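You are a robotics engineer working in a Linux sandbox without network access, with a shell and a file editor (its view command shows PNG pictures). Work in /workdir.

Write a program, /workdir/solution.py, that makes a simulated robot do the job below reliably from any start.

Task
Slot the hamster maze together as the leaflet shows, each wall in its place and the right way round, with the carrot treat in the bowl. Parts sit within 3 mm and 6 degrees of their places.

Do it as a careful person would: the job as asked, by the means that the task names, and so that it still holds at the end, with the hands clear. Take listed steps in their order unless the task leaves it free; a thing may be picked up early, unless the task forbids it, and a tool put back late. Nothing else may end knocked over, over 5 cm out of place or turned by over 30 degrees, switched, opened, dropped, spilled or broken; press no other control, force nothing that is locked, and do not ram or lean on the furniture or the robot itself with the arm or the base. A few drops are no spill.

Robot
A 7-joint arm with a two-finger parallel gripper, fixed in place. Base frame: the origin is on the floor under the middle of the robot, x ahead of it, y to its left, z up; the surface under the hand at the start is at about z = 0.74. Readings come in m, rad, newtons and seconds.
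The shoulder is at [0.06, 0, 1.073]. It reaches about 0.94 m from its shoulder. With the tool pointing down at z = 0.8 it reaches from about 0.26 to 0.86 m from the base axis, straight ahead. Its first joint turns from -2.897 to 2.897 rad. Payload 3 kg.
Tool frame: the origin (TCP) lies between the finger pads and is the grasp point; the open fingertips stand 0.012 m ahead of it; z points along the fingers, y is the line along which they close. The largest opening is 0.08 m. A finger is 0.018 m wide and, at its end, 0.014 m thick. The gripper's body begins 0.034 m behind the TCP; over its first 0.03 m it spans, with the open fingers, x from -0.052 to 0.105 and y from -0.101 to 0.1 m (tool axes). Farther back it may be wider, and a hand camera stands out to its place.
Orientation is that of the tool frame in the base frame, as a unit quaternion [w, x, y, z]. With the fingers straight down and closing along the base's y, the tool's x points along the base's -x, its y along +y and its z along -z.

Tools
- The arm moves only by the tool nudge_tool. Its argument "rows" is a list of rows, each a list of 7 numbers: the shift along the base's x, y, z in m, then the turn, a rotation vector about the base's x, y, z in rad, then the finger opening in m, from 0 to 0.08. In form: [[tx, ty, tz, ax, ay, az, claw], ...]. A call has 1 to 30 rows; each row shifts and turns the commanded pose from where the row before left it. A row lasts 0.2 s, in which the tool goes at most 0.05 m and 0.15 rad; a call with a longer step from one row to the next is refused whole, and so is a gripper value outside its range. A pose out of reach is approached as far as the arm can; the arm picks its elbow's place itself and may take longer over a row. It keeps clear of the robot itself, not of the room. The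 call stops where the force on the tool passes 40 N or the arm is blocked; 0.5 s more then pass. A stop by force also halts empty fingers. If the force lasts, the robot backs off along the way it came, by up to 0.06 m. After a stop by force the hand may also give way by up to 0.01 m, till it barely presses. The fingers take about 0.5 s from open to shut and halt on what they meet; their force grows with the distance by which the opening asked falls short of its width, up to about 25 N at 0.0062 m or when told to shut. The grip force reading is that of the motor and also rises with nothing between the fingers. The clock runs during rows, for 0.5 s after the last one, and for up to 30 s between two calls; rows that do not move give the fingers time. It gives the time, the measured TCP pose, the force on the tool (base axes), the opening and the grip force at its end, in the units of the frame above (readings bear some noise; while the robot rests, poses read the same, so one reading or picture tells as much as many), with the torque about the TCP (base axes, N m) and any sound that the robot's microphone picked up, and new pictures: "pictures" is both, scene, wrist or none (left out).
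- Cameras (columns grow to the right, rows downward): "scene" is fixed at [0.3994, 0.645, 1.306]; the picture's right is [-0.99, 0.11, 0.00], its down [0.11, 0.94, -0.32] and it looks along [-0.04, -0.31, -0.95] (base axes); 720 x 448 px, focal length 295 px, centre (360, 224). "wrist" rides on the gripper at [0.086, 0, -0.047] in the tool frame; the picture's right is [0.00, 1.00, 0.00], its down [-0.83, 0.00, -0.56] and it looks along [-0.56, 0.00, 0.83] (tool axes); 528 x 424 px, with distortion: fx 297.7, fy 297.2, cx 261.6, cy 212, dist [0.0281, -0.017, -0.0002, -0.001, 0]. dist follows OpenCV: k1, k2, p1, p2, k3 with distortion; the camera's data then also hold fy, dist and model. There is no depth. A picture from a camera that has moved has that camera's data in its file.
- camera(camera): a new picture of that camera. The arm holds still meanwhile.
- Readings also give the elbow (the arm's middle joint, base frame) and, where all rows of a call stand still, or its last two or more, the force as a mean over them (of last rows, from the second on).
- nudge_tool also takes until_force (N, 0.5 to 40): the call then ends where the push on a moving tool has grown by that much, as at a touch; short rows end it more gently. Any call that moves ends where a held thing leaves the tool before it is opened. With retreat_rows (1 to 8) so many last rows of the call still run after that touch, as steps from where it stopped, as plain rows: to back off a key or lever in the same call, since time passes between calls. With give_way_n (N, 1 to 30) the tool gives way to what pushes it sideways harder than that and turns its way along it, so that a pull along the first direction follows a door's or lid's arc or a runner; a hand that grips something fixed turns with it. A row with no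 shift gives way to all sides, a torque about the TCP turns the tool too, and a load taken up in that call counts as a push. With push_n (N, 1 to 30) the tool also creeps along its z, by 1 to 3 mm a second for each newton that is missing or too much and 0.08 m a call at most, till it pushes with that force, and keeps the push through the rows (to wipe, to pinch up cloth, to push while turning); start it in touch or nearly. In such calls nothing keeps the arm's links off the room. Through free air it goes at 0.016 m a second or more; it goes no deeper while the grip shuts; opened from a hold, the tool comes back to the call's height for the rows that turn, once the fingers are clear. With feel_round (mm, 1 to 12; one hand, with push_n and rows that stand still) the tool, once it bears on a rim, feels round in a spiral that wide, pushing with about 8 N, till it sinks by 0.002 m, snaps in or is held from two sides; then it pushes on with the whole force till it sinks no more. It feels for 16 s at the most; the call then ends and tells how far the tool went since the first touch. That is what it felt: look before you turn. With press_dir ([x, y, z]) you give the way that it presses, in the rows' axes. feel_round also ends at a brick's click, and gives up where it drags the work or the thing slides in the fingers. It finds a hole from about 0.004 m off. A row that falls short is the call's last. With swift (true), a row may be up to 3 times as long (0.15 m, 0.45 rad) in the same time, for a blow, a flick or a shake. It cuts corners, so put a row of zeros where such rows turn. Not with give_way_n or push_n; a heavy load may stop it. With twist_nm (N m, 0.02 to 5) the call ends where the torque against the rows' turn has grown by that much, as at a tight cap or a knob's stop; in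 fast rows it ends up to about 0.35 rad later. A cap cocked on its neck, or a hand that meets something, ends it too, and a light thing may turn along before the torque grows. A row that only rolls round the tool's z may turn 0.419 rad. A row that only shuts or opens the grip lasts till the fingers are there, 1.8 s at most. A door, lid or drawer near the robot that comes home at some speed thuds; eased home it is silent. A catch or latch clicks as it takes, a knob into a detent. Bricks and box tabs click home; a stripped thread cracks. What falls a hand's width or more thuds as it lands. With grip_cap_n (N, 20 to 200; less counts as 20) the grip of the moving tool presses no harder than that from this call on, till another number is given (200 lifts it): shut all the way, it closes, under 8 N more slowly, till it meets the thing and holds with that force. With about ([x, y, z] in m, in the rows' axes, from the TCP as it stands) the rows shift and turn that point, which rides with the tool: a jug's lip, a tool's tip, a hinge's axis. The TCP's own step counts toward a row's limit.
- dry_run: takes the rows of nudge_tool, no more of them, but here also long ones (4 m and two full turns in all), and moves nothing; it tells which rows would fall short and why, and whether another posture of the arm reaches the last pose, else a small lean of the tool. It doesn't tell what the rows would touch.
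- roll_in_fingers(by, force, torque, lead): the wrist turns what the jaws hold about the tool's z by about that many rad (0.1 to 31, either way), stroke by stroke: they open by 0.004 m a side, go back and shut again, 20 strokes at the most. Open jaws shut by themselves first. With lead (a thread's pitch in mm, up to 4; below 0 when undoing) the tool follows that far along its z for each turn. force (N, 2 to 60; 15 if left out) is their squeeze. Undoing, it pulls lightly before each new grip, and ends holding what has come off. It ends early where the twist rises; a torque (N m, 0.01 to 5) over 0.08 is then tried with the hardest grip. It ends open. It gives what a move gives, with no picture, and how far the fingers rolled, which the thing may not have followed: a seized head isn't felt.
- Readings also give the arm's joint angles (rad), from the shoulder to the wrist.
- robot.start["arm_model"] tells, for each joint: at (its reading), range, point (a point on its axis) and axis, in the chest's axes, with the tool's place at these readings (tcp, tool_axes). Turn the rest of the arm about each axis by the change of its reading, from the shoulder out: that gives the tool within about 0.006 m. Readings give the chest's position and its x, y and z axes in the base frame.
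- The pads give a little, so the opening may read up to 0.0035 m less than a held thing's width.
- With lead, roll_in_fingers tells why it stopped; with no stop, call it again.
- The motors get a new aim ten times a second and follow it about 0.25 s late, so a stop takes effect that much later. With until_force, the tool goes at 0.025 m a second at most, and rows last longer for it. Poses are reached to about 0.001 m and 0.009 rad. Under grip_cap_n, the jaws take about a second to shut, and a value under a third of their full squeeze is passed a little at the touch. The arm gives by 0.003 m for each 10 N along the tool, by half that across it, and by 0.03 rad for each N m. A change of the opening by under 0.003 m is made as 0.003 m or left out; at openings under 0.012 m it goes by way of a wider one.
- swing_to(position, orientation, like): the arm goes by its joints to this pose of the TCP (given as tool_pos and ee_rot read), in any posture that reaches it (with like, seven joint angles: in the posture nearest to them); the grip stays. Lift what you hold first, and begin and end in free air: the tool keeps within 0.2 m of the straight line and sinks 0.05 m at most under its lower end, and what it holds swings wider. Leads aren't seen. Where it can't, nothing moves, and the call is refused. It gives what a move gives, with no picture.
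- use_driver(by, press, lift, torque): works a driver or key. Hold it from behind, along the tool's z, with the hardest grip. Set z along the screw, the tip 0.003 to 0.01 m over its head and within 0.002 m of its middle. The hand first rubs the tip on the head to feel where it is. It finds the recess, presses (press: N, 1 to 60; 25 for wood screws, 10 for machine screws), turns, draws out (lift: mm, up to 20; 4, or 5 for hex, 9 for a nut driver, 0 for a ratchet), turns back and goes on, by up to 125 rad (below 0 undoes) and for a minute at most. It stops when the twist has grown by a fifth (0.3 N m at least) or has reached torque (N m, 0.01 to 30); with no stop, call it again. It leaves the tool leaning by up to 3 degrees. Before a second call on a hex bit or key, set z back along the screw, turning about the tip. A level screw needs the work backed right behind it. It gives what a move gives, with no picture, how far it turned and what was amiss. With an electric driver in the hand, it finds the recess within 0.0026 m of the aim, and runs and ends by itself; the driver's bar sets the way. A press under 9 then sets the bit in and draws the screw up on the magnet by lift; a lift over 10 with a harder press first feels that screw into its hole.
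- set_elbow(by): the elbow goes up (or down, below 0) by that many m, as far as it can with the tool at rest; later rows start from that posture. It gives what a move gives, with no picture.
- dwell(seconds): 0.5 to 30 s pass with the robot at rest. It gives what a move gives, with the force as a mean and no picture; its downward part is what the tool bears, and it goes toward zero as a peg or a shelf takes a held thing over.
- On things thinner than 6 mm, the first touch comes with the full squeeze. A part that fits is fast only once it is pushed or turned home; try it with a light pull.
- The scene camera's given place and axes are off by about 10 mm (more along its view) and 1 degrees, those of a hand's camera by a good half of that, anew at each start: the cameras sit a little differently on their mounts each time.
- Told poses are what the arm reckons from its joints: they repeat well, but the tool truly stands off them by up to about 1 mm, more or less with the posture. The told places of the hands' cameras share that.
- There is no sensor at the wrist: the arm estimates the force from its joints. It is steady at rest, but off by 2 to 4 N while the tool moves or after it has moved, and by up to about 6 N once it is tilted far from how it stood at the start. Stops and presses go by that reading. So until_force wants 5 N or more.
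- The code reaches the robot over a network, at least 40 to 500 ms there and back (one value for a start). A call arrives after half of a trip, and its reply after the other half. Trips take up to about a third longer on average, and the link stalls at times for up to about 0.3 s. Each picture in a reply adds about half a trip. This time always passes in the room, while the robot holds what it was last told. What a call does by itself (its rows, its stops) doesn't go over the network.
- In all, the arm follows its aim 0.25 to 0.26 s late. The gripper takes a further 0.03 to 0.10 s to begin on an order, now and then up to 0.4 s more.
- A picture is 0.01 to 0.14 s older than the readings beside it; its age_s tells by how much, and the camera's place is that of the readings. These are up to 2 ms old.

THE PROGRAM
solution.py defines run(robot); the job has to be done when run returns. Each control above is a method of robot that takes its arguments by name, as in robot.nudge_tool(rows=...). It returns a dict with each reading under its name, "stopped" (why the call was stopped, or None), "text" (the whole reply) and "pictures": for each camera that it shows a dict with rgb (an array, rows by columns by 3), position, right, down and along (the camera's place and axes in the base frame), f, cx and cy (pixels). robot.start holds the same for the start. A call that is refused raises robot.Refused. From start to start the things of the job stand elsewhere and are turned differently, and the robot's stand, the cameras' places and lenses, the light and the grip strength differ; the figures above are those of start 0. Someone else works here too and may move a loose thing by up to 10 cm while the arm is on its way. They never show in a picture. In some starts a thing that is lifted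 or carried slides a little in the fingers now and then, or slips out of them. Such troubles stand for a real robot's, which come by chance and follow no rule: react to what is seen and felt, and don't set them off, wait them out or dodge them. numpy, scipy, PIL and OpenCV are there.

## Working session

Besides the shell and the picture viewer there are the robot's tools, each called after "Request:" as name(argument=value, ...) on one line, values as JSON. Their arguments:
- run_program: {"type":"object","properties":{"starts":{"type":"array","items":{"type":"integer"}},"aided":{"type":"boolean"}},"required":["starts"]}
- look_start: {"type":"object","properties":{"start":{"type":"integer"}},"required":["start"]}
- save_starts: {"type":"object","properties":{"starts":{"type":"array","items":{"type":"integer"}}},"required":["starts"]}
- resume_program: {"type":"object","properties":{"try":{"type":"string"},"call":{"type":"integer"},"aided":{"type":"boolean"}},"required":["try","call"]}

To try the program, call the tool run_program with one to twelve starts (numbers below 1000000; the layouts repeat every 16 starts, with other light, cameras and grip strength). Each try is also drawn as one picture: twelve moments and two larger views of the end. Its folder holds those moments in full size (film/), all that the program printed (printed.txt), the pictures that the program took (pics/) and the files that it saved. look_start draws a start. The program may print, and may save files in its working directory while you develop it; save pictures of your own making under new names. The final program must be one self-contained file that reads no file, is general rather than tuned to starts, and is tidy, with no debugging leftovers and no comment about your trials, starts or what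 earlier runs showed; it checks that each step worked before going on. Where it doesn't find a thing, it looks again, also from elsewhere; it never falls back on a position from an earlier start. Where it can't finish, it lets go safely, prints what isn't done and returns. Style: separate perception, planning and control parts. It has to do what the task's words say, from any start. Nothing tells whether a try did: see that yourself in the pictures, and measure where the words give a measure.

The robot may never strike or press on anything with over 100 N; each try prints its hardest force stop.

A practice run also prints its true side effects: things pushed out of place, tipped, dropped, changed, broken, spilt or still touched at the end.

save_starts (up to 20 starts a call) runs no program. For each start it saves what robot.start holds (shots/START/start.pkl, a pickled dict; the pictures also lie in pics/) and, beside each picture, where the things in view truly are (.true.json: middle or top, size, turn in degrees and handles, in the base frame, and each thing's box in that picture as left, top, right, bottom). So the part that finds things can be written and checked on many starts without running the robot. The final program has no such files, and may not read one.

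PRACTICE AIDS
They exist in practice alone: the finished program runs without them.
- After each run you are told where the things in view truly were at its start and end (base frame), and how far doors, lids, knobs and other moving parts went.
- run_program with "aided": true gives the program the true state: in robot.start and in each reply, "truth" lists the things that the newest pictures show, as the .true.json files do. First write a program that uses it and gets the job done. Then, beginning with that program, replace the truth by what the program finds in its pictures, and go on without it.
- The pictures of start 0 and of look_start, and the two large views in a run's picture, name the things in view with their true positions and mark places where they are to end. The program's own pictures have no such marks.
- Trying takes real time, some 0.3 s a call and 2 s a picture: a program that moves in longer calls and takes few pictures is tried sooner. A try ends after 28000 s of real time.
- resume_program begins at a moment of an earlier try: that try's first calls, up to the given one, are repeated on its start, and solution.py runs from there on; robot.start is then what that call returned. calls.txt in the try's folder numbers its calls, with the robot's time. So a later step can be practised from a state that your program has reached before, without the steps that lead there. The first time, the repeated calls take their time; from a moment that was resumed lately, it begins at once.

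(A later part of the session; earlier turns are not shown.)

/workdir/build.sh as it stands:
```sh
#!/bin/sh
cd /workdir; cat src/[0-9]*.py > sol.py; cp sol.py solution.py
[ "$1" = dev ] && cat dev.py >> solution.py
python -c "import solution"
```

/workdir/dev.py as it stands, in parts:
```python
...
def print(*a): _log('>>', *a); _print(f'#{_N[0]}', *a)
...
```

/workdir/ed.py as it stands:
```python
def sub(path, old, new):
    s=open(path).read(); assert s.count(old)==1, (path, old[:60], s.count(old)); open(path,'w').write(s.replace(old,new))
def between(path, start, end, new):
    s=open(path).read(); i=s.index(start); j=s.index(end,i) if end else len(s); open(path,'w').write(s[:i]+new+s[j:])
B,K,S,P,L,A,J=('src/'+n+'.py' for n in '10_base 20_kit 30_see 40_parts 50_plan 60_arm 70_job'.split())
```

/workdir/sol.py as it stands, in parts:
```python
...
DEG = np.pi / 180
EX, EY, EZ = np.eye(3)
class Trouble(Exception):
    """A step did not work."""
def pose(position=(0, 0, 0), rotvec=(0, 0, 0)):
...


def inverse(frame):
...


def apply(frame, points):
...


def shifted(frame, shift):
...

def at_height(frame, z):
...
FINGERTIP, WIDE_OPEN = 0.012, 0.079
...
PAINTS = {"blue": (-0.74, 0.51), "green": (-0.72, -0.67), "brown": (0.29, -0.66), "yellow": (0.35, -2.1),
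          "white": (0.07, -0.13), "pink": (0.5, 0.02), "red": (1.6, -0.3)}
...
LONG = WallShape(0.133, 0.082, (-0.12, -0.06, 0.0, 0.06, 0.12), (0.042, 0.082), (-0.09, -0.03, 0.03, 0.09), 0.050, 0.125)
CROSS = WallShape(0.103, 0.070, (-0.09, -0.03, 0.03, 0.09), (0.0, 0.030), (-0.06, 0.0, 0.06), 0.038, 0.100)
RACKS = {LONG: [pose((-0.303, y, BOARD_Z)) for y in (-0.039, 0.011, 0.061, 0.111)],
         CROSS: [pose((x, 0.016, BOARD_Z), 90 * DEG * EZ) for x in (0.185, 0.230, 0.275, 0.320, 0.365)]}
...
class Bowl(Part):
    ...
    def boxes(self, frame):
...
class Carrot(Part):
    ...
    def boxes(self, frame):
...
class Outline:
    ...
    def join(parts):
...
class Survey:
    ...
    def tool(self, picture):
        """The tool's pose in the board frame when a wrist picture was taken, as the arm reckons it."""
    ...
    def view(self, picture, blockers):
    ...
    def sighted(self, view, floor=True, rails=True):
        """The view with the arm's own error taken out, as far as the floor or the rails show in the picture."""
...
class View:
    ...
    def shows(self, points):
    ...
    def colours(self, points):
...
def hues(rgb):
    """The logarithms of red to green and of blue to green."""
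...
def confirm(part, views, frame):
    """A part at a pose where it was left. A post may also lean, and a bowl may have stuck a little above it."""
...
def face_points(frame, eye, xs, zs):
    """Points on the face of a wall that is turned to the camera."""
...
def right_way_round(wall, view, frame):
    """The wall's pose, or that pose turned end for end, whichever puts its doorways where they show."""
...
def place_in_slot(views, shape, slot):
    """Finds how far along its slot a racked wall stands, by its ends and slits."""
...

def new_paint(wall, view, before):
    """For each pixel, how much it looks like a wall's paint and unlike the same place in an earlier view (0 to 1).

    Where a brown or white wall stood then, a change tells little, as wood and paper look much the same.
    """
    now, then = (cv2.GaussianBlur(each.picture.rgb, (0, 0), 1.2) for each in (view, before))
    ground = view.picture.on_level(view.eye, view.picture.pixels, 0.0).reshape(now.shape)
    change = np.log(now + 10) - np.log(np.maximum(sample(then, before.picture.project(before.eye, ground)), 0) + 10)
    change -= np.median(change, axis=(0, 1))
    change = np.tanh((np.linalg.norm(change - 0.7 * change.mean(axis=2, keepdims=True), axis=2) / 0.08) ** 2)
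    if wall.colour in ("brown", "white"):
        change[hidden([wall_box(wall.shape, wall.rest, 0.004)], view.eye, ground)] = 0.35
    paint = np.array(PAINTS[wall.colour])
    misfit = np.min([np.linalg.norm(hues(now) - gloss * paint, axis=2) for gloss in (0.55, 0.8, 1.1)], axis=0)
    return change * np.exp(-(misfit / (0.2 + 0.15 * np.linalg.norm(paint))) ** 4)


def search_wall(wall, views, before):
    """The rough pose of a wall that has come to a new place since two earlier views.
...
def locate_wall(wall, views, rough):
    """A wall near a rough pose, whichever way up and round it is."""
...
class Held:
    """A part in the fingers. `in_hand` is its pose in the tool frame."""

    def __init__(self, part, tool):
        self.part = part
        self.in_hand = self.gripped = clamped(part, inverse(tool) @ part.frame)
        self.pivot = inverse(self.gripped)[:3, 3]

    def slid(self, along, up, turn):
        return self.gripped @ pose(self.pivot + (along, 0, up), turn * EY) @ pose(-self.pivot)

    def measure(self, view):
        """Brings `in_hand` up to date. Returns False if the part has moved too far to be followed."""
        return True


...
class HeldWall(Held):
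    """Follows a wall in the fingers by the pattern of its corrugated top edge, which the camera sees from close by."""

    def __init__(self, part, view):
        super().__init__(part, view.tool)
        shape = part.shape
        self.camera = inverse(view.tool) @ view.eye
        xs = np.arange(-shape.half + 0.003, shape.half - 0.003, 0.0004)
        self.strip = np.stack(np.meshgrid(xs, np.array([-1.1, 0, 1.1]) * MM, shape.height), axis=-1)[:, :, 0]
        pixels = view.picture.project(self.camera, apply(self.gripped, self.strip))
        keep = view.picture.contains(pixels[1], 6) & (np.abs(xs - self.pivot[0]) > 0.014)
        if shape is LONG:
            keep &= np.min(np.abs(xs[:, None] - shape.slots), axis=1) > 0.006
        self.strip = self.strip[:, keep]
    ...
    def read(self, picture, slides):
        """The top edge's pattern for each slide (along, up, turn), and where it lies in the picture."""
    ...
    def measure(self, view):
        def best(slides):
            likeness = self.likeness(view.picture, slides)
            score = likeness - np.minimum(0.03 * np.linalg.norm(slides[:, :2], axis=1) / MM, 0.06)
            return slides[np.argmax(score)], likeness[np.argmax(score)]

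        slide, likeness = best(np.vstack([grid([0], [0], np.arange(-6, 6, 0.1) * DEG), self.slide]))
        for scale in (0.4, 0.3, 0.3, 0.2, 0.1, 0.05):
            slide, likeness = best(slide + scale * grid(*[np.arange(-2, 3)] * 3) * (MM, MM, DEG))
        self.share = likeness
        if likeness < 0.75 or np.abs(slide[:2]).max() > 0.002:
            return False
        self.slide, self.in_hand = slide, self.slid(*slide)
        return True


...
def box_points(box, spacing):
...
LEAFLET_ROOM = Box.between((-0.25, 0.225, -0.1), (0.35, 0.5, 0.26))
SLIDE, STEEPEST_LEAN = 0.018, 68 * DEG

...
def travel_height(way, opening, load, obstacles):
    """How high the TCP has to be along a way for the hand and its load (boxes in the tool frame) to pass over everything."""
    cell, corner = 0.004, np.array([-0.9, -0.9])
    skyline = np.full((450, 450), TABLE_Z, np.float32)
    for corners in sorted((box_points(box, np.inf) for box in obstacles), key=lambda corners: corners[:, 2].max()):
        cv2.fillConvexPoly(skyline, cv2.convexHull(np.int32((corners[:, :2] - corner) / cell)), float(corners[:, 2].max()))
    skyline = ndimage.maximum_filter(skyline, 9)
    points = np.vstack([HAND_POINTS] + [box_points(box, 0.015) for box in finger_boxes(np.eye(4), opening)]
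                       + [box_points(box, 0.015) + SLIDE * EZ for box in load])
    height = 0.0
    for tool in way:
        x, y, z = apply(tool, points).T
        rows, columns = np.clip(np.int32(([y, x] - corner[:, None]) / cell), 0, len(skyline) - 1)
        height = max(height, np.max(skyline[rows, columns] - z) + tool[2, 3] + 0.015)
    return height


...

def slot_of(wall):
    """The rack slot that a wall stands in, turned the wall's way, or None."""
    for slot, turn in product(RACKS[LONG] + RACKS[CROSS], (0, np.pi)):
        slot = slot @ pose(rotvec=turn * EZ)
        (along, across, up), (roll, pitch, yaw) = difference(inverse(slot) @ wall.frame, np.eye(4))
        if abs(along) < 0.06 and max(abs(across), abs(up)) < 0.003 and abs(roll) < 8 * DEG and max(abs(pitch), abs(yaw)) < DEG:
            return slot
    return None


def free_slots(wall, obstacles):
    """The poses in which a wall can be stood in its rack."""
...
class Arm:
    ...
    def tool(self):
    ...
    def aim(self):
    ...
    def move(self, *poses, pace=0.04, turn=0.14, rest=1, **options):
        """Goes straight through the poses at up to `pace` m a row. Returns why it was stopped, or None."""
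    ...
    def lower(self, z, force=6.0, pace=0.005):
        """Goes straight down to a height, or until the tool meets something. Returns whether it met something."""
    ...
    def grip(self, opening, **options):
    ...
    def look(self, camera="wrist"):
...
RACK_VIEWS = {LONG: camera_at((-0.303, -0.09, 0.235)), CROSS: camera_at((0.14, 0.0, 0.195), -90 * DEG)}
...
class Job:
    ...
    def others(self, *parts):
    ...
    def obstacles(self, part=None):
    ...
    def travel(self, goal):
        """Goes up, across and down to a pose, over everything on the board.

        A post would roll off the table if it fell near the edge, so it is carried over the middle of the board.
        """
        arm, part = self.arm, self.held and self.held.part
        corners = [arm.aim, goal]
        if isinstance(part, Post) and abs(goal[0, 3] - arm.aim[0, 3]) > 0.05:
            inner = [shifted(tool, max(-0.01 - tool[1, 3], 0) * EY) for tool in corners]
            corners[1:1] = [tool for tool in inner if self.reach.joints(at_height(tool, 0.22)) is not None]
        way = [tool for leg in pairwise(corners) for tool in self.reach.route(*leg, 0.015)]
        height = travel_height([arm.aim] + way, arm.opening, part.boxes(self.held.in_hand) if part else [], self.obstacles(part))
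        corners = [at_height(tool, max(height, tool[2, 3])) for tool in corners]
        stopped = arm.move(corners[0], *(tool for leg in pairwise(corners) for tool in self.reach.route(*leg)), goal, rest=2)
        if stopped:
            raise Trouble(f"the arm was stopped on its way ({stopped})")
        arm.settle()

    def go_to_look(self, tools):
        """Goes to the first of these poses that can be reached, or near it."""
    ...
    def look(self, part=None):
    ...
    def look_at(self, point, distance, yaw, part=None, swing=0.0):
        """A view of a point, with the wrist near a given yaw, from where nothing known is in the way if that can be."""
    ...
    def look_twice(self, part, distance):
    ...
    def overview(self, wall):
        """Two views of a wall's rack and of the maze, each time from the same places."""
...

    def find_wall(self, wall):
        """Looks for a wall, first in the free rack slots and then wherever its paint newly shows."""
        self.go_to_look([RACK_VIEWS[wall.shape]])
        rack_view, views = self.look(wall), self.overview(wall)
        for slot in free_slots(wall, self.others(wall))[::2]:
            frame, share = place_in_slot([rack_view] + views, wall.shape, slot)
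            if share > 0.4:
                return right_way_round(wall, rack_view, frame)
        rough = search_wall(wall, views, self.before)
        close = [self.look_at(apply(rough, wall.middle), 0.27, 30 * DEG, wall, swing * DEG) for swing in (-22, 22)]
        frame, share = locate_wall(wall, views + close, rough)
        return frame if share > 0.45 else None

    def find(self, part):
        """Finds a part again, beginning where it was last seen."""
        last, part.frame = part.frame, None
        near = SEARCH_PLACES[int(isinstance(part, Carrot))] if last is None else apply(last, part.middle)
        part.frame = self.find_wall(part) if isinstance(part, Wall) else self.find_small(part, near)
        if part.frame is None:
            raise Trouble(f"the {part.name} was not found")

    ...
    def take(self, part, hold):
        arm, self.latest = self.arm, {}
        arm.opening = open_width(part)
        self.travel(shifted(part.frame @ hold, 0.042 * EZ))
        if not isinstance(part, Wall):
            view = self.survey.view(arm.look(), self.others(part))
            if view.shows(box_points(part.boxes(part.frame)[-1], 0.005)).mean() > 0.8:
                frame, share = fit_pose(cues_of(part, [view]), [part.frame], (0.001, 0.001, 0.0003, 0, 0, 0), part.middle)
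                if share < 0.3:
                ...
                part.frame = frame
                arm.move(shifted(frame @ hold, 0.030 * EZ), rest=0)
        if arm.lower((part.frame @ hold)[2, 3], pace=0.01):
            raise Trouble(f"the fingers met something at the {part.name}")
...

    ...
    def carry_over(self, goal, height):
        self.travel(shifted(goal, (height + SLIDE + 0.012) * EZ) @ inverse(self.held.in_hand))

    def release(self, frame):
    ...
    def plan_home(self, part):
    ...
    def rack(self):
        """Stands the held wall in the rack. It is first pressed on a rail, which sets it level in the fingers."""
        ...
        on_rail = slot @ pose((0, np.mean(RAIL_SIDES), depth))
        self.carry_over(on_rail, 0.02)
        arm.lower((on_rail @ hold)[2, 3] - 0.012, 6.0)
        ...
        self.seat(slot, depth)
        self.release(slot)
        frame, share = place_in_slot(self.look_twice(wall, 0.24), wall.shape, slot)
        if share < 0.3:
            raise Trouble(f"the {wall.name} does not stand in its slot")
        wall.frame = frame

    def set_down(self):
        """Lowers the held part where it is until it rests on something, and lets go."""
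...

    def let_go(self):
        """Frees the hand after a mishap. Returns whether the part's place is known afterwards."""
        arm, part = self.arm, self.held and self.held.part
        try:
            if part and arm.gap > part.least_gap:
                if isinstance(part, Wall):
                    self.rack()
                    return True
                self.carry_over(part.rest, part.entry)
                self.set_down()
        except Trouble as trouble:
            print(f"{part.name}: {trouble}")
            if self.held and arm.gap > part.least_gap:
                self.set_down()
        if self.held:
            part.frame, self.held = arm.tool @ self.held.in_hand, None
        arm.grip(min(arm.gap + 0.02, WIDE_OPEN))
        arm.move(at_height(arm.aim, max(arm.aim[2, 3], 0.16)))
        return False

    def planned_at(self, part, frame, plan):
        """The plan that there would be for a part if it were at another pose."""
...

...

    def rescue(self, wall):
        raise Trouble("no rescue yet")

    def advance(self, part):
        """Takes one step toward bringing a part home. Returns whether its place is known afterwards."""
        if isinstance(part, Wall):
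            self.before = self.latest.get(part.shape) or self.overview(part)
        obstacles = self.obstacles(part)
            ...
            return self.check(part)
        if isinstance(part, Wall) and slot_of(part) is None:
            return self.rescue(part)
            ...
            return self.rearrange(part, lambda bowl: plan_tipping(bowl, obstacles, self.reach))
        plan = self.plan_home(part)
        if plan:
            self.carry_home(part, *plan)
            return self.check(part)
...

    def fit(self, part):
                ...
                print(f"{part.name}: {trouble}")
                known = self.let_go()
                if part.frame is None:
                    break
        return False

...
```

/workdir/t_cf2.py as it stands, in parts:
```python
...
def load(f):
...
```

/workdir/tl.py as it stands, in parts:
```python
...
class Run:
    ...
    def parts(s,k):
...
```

```bash
cd /workdir && sed -n '/found pic50/,$p' runs/023_start102/log.txt | cut -c1-170 | head -30; grep -h "rises" runs/021_start*/log.txt | awk '{gsub(/[][]/," "); if ($2<2.5 && $3<2.5) print ($2<$3?$2:$3)}' | sort -n | awk '{a[NR]=$1} END {print NR, a[1],a[2],a[3],a[4],a[5],a[int(NR/4)],a[int(NR/2)],a[NR]}'; cat t_plan.py | head -40
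```

```text
 found pic50 c[-297.9  -39.    25. ] yaw 0.0 roll 0.0 pitch -0.0 
 take c[-297.9  -39.    25. ] yaw 0.0 roll 0.0 pitch -0.0 hold [40.  0. 62.] lean -0 
   #203 nudge t298 at[-258.1  -40.3   87.6] off[-0.1 -1.3 -0.4] [ 0.2 -0.   0.4] F[-0.4 -0.6 -0.8] gap 24.1 q3 0.20 
   #204 nudge t300 at[-258.2  -40.    44.8] off[-0.3 -1.  -1.2] [ 0.2 -0.   0.4] F[-0.3 -1.6  1.7] gap 24.1 q3 0.18 
   #205 nudge t301 at[-258.   -39.5   45.1] off[-0.1 -0.5 -0.9] [ 0.2  0.1 -0. ] F[-1.3 -0.4  2. ] gap 4.0 q3 0.18 
   #207 nudge t303 at[-257.9  -39.6   59.8] off[ 0.  -0.6 -1.2] [0.1 0.  0.4] F[-1.3 -0.   0.1] gap 4.0 q3 0.19 
   #208 nudge t307 at[40.  40.1 91. ] off[-0.5 -0.9 -0.3] [0.2 0.1 0.4] F[-0.9 -1.5  1.1] gap 4.0 q3 0.11 
  pic52 measure 0.97 True slid [-0.1  0.   0.1] [0.  0.1 0. ]
  sight c[-0.9 40.  70.4] yaw 0.3 roll 0.2 pitch -0.1 
   #210 nudge t309 at[41.  40.8 64.8] off[-0.4 -1.1 -1.1] [0.3 0.1 0.2] F[-0.6 -1.2  1.3] gap 4.0 q3 0.10 
  pic53 measure 0.97 True slid [-0.2  0.  -0. ] [0. 0. 0.]
  sight c[ 0.1 41.1 44.3] yaw -0.2 roll 0.2 pitch 0.0 
   #212 nudge t311 at[41.  40.7 66. ] off[-0.2 -1.3 -0.6] [-0.2  0.3 -0. ] F[-0.1 -1.3  0.2] gap 4.0 q3 0.10 
  pic54 measure 0.97 True slid [-0.2  0.   0.1] [0.  0.1 0. ]
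  sight c[ 0.  40.9 45.5] yaw -0.2 roll -0.5 pitch 0.2 
   #214 nudge t312 at[41.  40.6 66.2] off[-0.1 -1.4  0. ] [0.  0.1 0.3] F[-0.8 -1.1  0. ] gap 4.0 q3 0.11 
   #215 nudge t316 at[40.5 41.4 47.1] off[-0.6 -0.6  2.8] [-0.1 -0.4 -0.2] F[ 0.3 -1.6  2.8] gap 4.0 q3 0.10 TOUCH
  pic55 measure 0.96 True slid [0.1 0.  0.2] [0.  0.3 0. ]
  sight c[-0.1 41.5 25.9] yaw -0.2 roll 0.1 pitch -1.0 
  rises [-5.4 -0.9]
   #217 nudge t317 at[40.5 41.4 47.1] off[0. 0. 0.] [0. 0. 0.] F[-0.7 -1.1  2.2] gap 13.0 q3 0.10 
   #218 nudge t319 at[40.7 41.3 86.6] off[ 0.3 -0.1 -0.5] [ 0. -0. -0.] F[ 0.3 -1.7  0.4] gap 13.0 q3 0.11 
   #219 nudge t323 at[-64.2 -68.1 300.6] off[-0.4 -0.2  0. ] [-0.1  0.2  0.3] F[-0.8 -1.5  0. ] gap 13.0 q3 0.02 
   #221 nudge t326 at[-236.9   23.6  308.7] off[0.4 0.5 0.1] [-0.2  0.1 -0.2] F[ 0.8 -0.4 -0.2] gap 13.0 q3 0.11 
 overview pics 56 57
 confirm pic57 blue long wall 0.58 c[ 0.1 41.1 28.8] yaw 0.1 roll 0.5 pitch -0.0 
>> fit blue long wall True 
>> Not in place: brown long wall, green long wall, yellow long wall, white cross wall, red cross wall, brown cross wall, brown cross wall, pink cross wall, red post, gree
118 -1.3 -1.2 -1.1 -1.1 -1.1 -0.5 -0.2 2.3
from tl import *
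class Rb: pass
for i in map(int,sys.argv[1:]):
    s=pickle.load(open(f'shots/{i}/start.pkl','rb')); B=trueboard(i); rb=Rb(); rb.start=s; J=Job(rb); J.set_board(B); J.survey=Rb(); J.survey.floor=np.eye(4)
    T=[t for c in('scene','wrist') for j in (i,i+16) for f in glob.glob(f'shots/{j}/pics/000_{c}.true.json') for t in json.load(open(f))['things']]
    parts=J.parts; by=-45 if LAY[i%16][2]==-45 else -90
    for p,f in zip(parts[2:],[RACKS[LONG][k] for k in(0,2,1,3)]+[RACKS[CROSS][k] for k in (0,3,1,4,2)]+POST_STANDS[::-1]): p.frame=f
    parts[0].frame=parts[0].home; parts[1].frame=parts[1].home
    out=[]; t0=time.time(); yaw=lambda k:round(np.arctan2(-k[1,1],-k[0,1])/DEG)
    def txt(p,r):
        k=p.frame@r[0]; g=r[1]@r[0]
        return f'y{yaw(k)}>{yaw(g)} l{round(np.arcsin(-r[0][2,0])/DEG)}'+(f' o{round(r[0][0,3]*1000)} d{round((p.shape.height-r[0][2,3])*1000)}' if isinstance(p,Wall) else '')
    for p in parts[2:]:
        r=J.plan_home(p); o=p.name[:3]+':'
        if r is None:
            r=plan_carry(p,holds(p),J.handy_slots(p)[:1],J.obstacles(p),J.reach)
            if r is not None: o+='STAGE '+txt(p,r)+f' to {r[1][0,3]} '; p.frame=r[1]; r=J.plan_home(p)
        out.append(o+('NONE' if r is None else txt(p,r))); p.frame=p.home
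    print(i,' | '.join(out),round(time.time()-t0,1))
```

```bash
cd /workdir && cat > e.py <<'EOF'
from ed import *
sub(P, '''    """A part in the fingers. `in_hand` is its pose in the tool frame."""
''', '''    """A part in the fingers. `in_hand` is its pose in the tool frame, and `sag` how much lower it may come to hang."""

    sag = 0.018
''')
sub(P, '''which the camera sees from close by."""

''', '''which the camera sees from close by."""

    sag = 0.04

''')
sub(P, '''            return False
        self.slide, self.in_hand''', '''            self.sag = 0.12
            return False
        self.slide, self.in_hand''')
sub(L, "SLIDE, STEEPEST_LEAN = 0.018, 68 * DEG", "STEEPEST_LEAN = 68 * DEG")
sub(L, "[box_points(box, 0.015) + SLIDE * EZ for box in load])", "[box_points(box, 0.015) for box in load])")
sub(J, "        height = travel_height([arm.aim] + way, arm.opening, part.boxes(self.held.in_hand) if part else [], self.obstacles(part))",
 """        load = [box for sag in (0, self.held.sag) for box in part.boxes(shifted(self.held.in_hand, sag * EZ))] if part else []
        height = travel_height([arm.aim] + way, arm.opening, load, self.obstacles(part))""")
sub(J, "(height + SLIDE + 0.012)", "(height + self.held.sag + 0.01)")
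sub(J, '''        self.release(slot)
        frame, share = place_in_slot(self.look_twice(wall, 0.24), wall.shape, slot)
        if share < 0.3:
            raise Trouble(f"the {wall.name} does not stand in its slot")
        wall.frame = frame
''', '''        self.release(slot)
''')
sub(J, "self.carry_over(on_rail, 0.02)", "self.carry_over(on_rail, 0.0)")
between(J, '    def let_go(self):', '    def planned_at', '''    def let_go(self):
        """Frees the hand after a mishap. What it still holds goes back to where it came from."""
        arm, part = self.arm, self.held and self.held.part
        try:
            if isinstance(part, Wall) and arm.gap > part.least_gap:
                return self.rack()
            if part and arm.gap > part.least_gap:
                self.carry_over(part.rest, part.entry)
                self.set_down()
        except Trouble as trouble:
            print(f"{part.name}: {trouble}")
            if self.held and arm.gap > part.least_gap:
                self.set_down()
        if self.held:
            part.frame, self.held = arm.tool @ self.held.in_hand, None
        arm.grip(min(arm.gap + 0.02, WIDE_OPEN))
        arm.move(at_height(arm.aim, max(arm.aim[2, 3], 0.16)))

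''')
sub(J, '''        self.rack()
        return True

    def fit''', '''        self.rack()
        return False

    def fit''')
sub(J, '''                known = self.let_go()
''', '''                self.let_go()
                known = False
''')
between(J, '        for slot in free_slots(wall, self.others(wall))[::2]:', '    def find(self', '''        in_slots = [place_in_slot([rack_view] + views, wall.shape, slot) for slot in free_slots(wall, self.others(wall))[::2]]
        racked, racked_share = max(in_slots, key=lambda result: result[1], default=(None, 0.0))
        if racked_share < 0.4:
            rough = search_wall(wall, views, self.before)
            close = [self.look_at(apply(rough, wall.middle), 0.27, 30 * DEG, wall, swing * DEG) for swing in (-22, 22)]
            frame, share = locate_wall(wall, views + close, rough)
            if share > 0.45:
                return frame
        return right_way_round(wall, rack_view, racked) if racked_share > 0.2 else None

''')
EOF
python e.py && ./build.sh && cat > t_slot.py <<'EOF'
from t_cf2 import *
# shares of place_in_slot in filled and empty slots, with the overview pictures only
for f in sorted(glob.glob('runs/021_start10[0-4]'))+['runs/023_start102']:
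    txt=open(f+'/log.txt').read(); R=load(f); out=[]
    for m in list(re.finditer(r'overview pics (\d+)',txt))[1::2]:
        k=int(m.group(1)); P=R.parts(k); shape=LONG if R.view(k).tool[0,3]<-0.02 and R.view(k+1).tool[0,3]<-.1 else CROSS
        for slot in RACKS[shape]:
            i=[i for i,p in enumerate(P) if isinstance(p,Wall) and p.frame is not None and np.linalg.norm(p.frame[:3,3]-slot[:3,3])<.02]
            views=[R.sv.sighted(R.view(j,i[0] if i else None)) for j in (k,k+1)]
            fr,sh=place_in_slot(views,shape,slot)
            out.append(f"{'F' if i else 'e'}{sh:.2f}"+(f"({(inverse(slot)@fr)[0,3]*1000-(inverse(slot)@P[i[0]].frame)[0,3]*1000:.0f})" if i else ''))
        out.append('|')
    print(f[-7:],*out)
EOF
timeout 550 python t_slot.py
```

```text
tart100 e0.42 F0.71(-0) F0.72(-0) F0.78(-0) | e0.39 e0.28 e0.18 F0.78(-0) | F0.71(0) F0.53(0) F0.64(0) F0.66(0) F0.71(0) | e0.38 F0.57(0) F0.56(0) e0.21 F0.74(0) | e0.37 e0.41 F0.58(0) e0.22 e0.21 |
tart101 e0.38 F0.68(-0) F0.71(-0) F0.68(-1) | e0.37 e0.19 e0.19 F0.70(-0) | F0.57(-0) F0.70(-0) F0.53(0) F0.48(1) F0.60(-0) | e0.37 F0.74(0) F0.52(0) e0.18 F0.64(0) | e0.38 e0.41 F0.58(-0) e0.19 e0.15 |
tart102
tart103 e0.24 F0.74(-0) F0.74(-0) F0.77(-0) | e0.30 e0.19 e0.19 F0.79(-0) | F0.66(-0) F0.64(0) F0.53(0) F0.56(0) F0.66(0) | e0.35 F0.69(0) F0.62(0) e0.25 F0.67(0) | e0.35 e0.51 F0.49(0) e0.23 e0.16 |
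tart104
tart102 F0.47(4) F0.32(1) F0.71(-0) F0.62(-1) | e0.31 F0.27(1) F0.71(-0) F0.63(-1) |
```

```bash
cd /workdir && python - <<'EOF'
s=open('t_slot.py').read()
s=s.replace("fr,sh=place_in_slot(views,shape,slot)","fr,sh=place_in_slot(views,shape,slot); sh=confirm(P[2 if shape is LONG else 6],views,fr)[1]")
s=s.replace("runs/021_start10[0-4]","runs/021_start10[01378]")
open('t_slot.py','w').write(s)
EOF
timeout 550 python t_slot.py; grep -h "confirm.*wall" runs/021_start*/log.txt | awk '{print $6}' | sort -n | awk '{a[NR]=$1} END {print NR, a[1],a[2],a[3],a[4],a[5],a[int(NR/4)],a[int(NR/2)],a[NR]}'
```

```text
tart100 e0.27 F0.65(-0) F0.74(-0) F0.71(-0) | e0.25 e0.32 e0.16 F0.73(-0) | F0.58(0) F0.53(0) F0.51(0) F0.55(0) F0.60(0) | e0.44 F0.49(0) F0.50(0) e0.18 F0.64(0) | e0.42 e0.50 F0.53(0) e0.29 e0.23 |
tart101 e0.39 F0.65(-0) F0.70(-0) F0.79(-1) | e0.35 e0.19 e0.17 F0.78(-0) | F0.48(-0) F0.50(-0) F0.50(0) F0.46(1) F0.49(-0) | e0.39 F0.57(0) F0.55(0) e0.18 F0.53(0) | e0.35 e0.41 F0.53(-0) e0.26 e0.27 |
tart103 e0.26 F0.68(-0) F0.71(-0) F0.83(-0) | e0.33 e0.25 e0.21 F0.81(-0) | F0.57(-0) F0.50(0) F0.51(0) F0.57(0) F0.57(0) | e0.42 F0.55(0) F0.53(0) e0.18 F0.59(0) | e0.41 e0.50 F0.55(0) e0.25 e0.25 |
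tart107 e0.21 F0.63(-0) F0.65(-0) F0.74(-0) | e0.25 e0.27 e0.13 F0.77(-0) | F0.56(-0) F0.43(-0) F0.49(-0) F0.51(0) F0.55(-0) | e0.37 F0.40(-0) F0.45(-0) e0.13 F0.57(-0) | e0.38 e0.42 F0.50(0) e0.23 e0.20 |
tart108 e0.29 F0.62(-0) F0.67(-0) F0.69(-0) | e0.29 e0.22 e0.15 F0.80(-0) | F0.53(-0) F0.47(-0) F0.46(-0) F0.41(0) F0.53(-0) | e0.31 F0.48(-0) F0.54(0) e0.15 F0.55(-0) | e0.38 e0.41 F0.52(0) e0.26 e0.25 |
tart102 F0.59(4) F0.29(1) F0.66(-0) F0.71(-1) | e0.28 F0.31(1) F0.63(-0) F0.71(-1) |
81 0.35 0.40 0.42 0.42 0.43 0.54 0.62 0.74
```

```bash
cd /workdir && cat > e.py <<'EOF'
from ed import *
sub(P, '''def new_paint(wall, view, before):''', '''def paint_likeness(wall, rgb):
    """How much colours look like a wall's paint, matt or glossy (0 to 1)."""
    paint = np.array(PAINTS[wall.colour])
    misfit = np.min([np.linalg.norm(hues(rgb) - gloss * paint, axis=-1) for gloss in (0.55, 0.8, 1.1)], axis=0)
    return np.exp(-(misfit / (0.2 + 0.15 * np.linalg.norm(paint))) ** 4)


def paint_share(wall, views, frame):
    """How much of what shows of the band above a wall's doorways has its paint, if the wall is at this pose."""
    shape, likeness = wall.shape, []
    for view in views:
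        points = face_points(frame, view.eye, np.add.outer(shape.bays, np.arange(-0.024, 0.025, 0.004)).ravel(),
                             np.linspace(shape.door_height + 0.004, shape.height - 0.004, 6))
        likeness += list(paint_likeness(wall, view.colours(points))[view.shows(points)])
    return np.sum(likeness) / max(len(likeness), 20)


def new_paint(wall, view, before):''')
sub(P, '''    paint = np.array(PAINTS[wall.colour])
    misfit = np.min([np.linalg.norm(hues(now) - gloss * paint, axis=2) for gloss in (0.55, 0.8, 1.1)], axis=0)
    return change * np.exp(-(misfit / (0.2 + 0.15 * np.linalg.norm(paint))) ** 4)
''', '''    return change * paint_likeness(wall, now)
''')
EOF
python e.py && ./build.sh && cat > t_slot.py <<'EOF'
from t_cf2 import *
F=[];E=[];H=[]
for f in sorted(glob.glob('runs/021_start*')):
    txt=open(f+'/log.txt').read(); R=load(f)
    for m in list(re.finditer(r'overview pics (\d+)',txt)):
        k=int(m.group(1)); P=R.parts(k); shape=LONG if R.view(k).tool[0,3]<-0.02 and R.view(k+1).tool[0,3]<-.1 else CROSS
        for n,slot in enumerate(RACKS[shape]):
            i=[i for i,p in enumerate(P) if isinstance(p,Wall) and p.frame is not None and np.linalg.norm(p.frame[:3,3]-slot[:3,3])<.02]
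            views=[R.view(j,i[0] if i else None) for j in (k,k+1)]
            if i: F.append((round(paint_share(P[i[0]],views,P[i[0]].frame),2),P[i[0]].name[:9],n,f[-3:]))
            else: E+=[(round(paint_share(w,views,slot),2),w.name[:9],n,f[-3:]) for w in P if isinstance(w,Wall) and w.shape is shape and w.frame[2,3]>-.014]
        for i,w in enumerate(P):
            if isinstance(w,Wall) and w.shape is shape and w.frame[2,3]>-.014: H.append((round(paint_share(w,[R.view(j,i) for j in (k,k+1)],w.frame),2),w.name[:9],f[-3:]))
fmt=lambda L:' | '.join(' '.join(map(str,x)) for x in L)
print(len(F),fmt(sorted(F)[:14]),np.median([x[0] for x in F])); print(len(E),fmt(sorted(E)[::-1][:14]),np.median([x[0] for x in E]));print(len(H),fmt(sorted(H)[:10]),np.median([x[0] for x in H]))
EOF
timeout 550 python t_slot.py
```

```text
233 0.51 blue long 0 101 | 0.62 white cro 0 101 | 0.63 white cro 0 111 | 0.64 blue long 0 109 | 0.65 white cro 0 106 | 0.71 blue long 0 107 | 0.77 white cro 0 109 | 0.78 white cro 0 103 | 0.8 blue long 0 108 | 0.81 white cro 0 108 | 0.82 blue long 0 102 | 0.83 white cro 0 100 | 0.84 white cro 0 107 | 0.85 blue long 0 106 0.97
765 0.9 brown cro 3 106 | 0.89 brown cro 3 106 | 0.89 brown cro 3 106 | 0.89 brown cro 3 101 | 0.89 brown cro 2 101 | 0.89 brown cro 2 101 | 0.88 brown cro 3 106 | 0.88 brown cro 3 106 | 0.87 brown lon 2 101 | 0.87 brown lon 2 101 | 0.87 brown lon 1 101 | 0.87 brown lon 0 101 | 0.87 brown cro 4 101 | 0.87 brown cro 4 101 0.27
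225 0.06 brown cro 101 | 0.08 brown cro 101 | 0.08 brown cro 111 | 0.09 brown cro 111 | 0.11 brown cro 101 | 0.11 brown cro 111 | 0.15 white cro 106 | 0.16 brown cro 106 | 0.17 brown cro 106 | 0.2 brown cro 106 0.77
```

```bash
cd /workdir && cat > e.py <<'EOF'
from ed import *
between(P, 'def paint_likeness(wall, rgb):', 'def new_paint', '''def still_there(wall, views, before):
    """Whether the band above a wall's doorways looks as it did in the earlier views, at the place the wall came from."""
    shape, changes = wall.shape, []
    for view, then in zip(views, before):
        points = face_points(wall.rest, view.eye, np.add.outer(shape.bays, np.arange(-0.024, 0.025, 0.004)).ravel(),
                             np.linspace(shape.door_height + 0.004, shape.height - 0.004, 6))
        now, earlier = (np.log(np.maximum(each.colours(points), 0) + 10) - np.log(np.median(each.picture.rgb) + 10)
                        for each in (view, then))
        changes += list(np.abs(now - earlier).max(axis=1)[view.shows(points)])
    return np.sum(np.array(changes) < 0.2) / max(len(changes), 20)


''')
sub(P, '''    return change * paint_likeness(wall, now)
''', '''    paint = np.array(PAINTS[wall.colour])
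    misfit = np.min([np.linalg.norm(hues(now) - gloss * paint, axis=2) for gloss in (0.55, 0.8, 1.1)], axis=0)
    return change * np.exp(-(misfit / (0.2 + 0.15 * np.linalg.norm(paint))) ** 4)
''')
EOF
python e.py && ./build.sh && cat > t_slot.py <<'EOF'
from t_cf2 import *
F=[];E=[]
for f in sorted(glob.glob('runs/021_start*'))+['runs/023_start102']:
    txt=open(f+'/log.txt').read(); R=load(f); ks=[int(m.group(1)) for m in re.finditer(r'overview pics (\d+)',txt)]
    for b,k in pairwise(ks):
        if np.linalg.norm(R.view(b).tool[:3,3]-R.view(k).tool[:3,3])>.02: continue
        shape=LONG if R.view(k).tool[0,3]<-0.02 and R.view(k+1).tool[0,3]<-.1 else CROSS
        for i,(w,now) in enumerate(zip(R.parts(b),R.parts(k))):
            if isinstance(w,Wall) and w.shape is shape and w.frame is not None and now.frame is not None and w.frame[2,3]<-.014:
                w.rest=w.frame; s=still_there(w,[R.view(j,i) for j in (k,k+1)],[R.view(j,i) for j in (b,b+1)])
                (F if now.frame[2,3]<-.014 else E).append((round(s,2),w.name[:9],f[-7:]))
fmt=lambda L:' | '.join(' '.join(map(str,x)) for x in L)
print(len(F),fmt(sorted(F)[:10]),np.median([x[0] for x in F])); print(len(E),fmt(sorted(E)[::-1][:10]),np.median([x[0] for x in E]))
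EOF
timeout 550 python t_slot.py
```

```text
154 0.08 green lon tart100 | 0.11 green lon tart109 | 0.12 green lon tart107 | 0.12 green lon tart111 | 0.14 brown cro tart100 | 0.14 green lon tart103 | 0.15 green lon tart106 | 0.16 green lon tart110 | 0.17 green lon tart108 | 0.19 pink cros tart101 0.935
81 0.15 brown cro tart109 | 0.12 brown cro tart103 | 0.11 brown lon tart111 | 0.09 brown cro tart101 | 0.08 brown lon tart108 | 0.07 brown lon tart109 | 0.07 brown lon tart107 | 0.07 brown cro tart111 | 0.07 brown cro tart110 | 0.06 brown lon tart110 0.01
```

```bash
cd /workdir && cat > e.py <<'EOF'
from ed import *
sub(P, "[view.shows(points)])\n    return np.sum(np.array(changes) < 0.2) / max(len(changes), 20)", "[view.shows(points) & then.shows(points)])\n    return np.sum(np.array(changes) < 0.2) / max(len(changes), 20)")
EOF
python e.py && ./build.sh && timeout 550 python t_slot.py; cat > e.py <<'EOF'
from ed import *
sub(P, "return np.sum(np.array(changes) < 0.2) / max(len(changes), 20)", "return np.sum(np.array(changes) < 0.2) > 0.4 * len(changes)")
between(J, '    def find_wall(self, wall):', '    def find(self', '''    def read_slot(self, wall, slot):
        """The pose of a wall that stands in a rack slot."""
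        self.go_to_look([RACK_VIEWS[wall.shape]])
        return place_in_slot([self.look(wall)] + self.overview(wall), wall.shape, slot)[0]

    def find_wall(self, wall):
        """Looks for a wall where it came from, and then wherever its paint newly shows."""
        views, slot = self.overview(wall), slot_at(wall.rest)
        if slot is not None and still_there(wall, views, self.before):
            return self.read_slot(wall, slot)
        rough = search_wall(wall, views, self.before)
        for yaw in (30, -60):
            views += [self.look_at(apply(rough, wall.middle), 0.27, yaw * DEG, wall, swing * DEG) for swing in (-22, 22)]
            frame, share = locate_wall(wall, views, rough)
            if share > 0.42:
                return frame
        return None

''')
sub(J, '''        self.release(slot)
''', '''        self.release(slot)
        wall.frame = self.read_slot(wall, slot)
''')
sub(J, '''        """Frees the hand after a mishap. What it still holds goes back to where it came from."""''', '''        """Frees the hand after a mishap. Returns whether the part's place is known afterwards."""''')
sub(J, '''                return self.rack()
''', '''                self.rack()
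                return True
''')
sub(J, '''        arm.move(at_height(arm.aim, max(arm.aim[2, 3], 0.16)))
''', '''        arm.move(at_height(arm.aim, max(arm.aim[2, 3], 0.16)))
        return False
''')
sub(J, '''        self.rack()
        return False

    def fit''', '''        self.rack()
        return True

    def fit''')
sub(J, '''                self.let_go()
                known = False
''', '''                known = self.let_go()
''')
sub(J, "self.before = self.latest.get(part.shape) or self.overview(part)", "self.before, part.rest = self.latest.get(part.shape) or self.overview(part), part.frame")
sub(J, "slot_of(part) is None", "slot_at(part.frame) is None")
sub(L, '''def slot_of(wall):
    """The rack slot that a wall stands in, turned the wall's way, or None."""''', '''def slot_at(frame):
    """The rack slot that a wall at this pose stands in, turned the wall's way, or None."""''')
sub(L, "inverse(slot) @ wall.frame, np.eye(4))", "inverse(slot) @ frame, np.eye(4))")
EOF
python e.py && ./build.sh && grep -n "slot_of" -r src
```

```text
154 0.08 green lon tart100 | 0.11 green lon tart109 | 0.12 green lon tart107 | 0.12 green lon tart111 | 0.14 brown cro tart100 | 0.14 green lon tart103 | 0.15 green lon tart106 | 0.16 green lon tart110 | 0.17 green lon tart108 | 0.19 pink cros tart101 0.935
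81 0.15 brown cro tart109 | 0.12 brown cro tart103 | 0.11 brown lon tart111 | 0.09 brown cro tart101 | 0.08 brown lon tart108 | 0.07 brown lon tart109 | 0.07 brown lon tart107 | 0.07 brown cro tart111 | 0.07 brown cro tart110 | 0.06 brown lon tart110 0.01
```

```bash
cd /workdir && cat > e.py <<'EOF'
from ed import *
between(J, '    def rescue(self, wall):', '    def advance', '')
sub(J, '''        if isinstance(part, Wall) and slot_at(part.frame) is None:
            return self.rescue(part)
''', '')
sub(J, '''        plan = self.plan_home(part)
        if plan:
''', '''        astray = isinstance(part, Wall) and slot_at(part.frame) is None
        plan = None if astray else self.plan_home(part)
        if plan:
''')
sub(J, "self.travel(shifted(part.frame @ hold, 0.042 * EZ))", "self.travel(shifted(part.frame @ hold, 0.042 * (part.frame[:3, 2] if isinstance(part, Wall) else EZ)))")
sub(J, "if arm.lower((part.frame @ hold)[2, 3], pace=0.01):", "if arm.move(part.frame @ hold, pace=0.01, until_force=6):")
EOF
python e.py && ./build.sh dev
```

```text
(no output)
```

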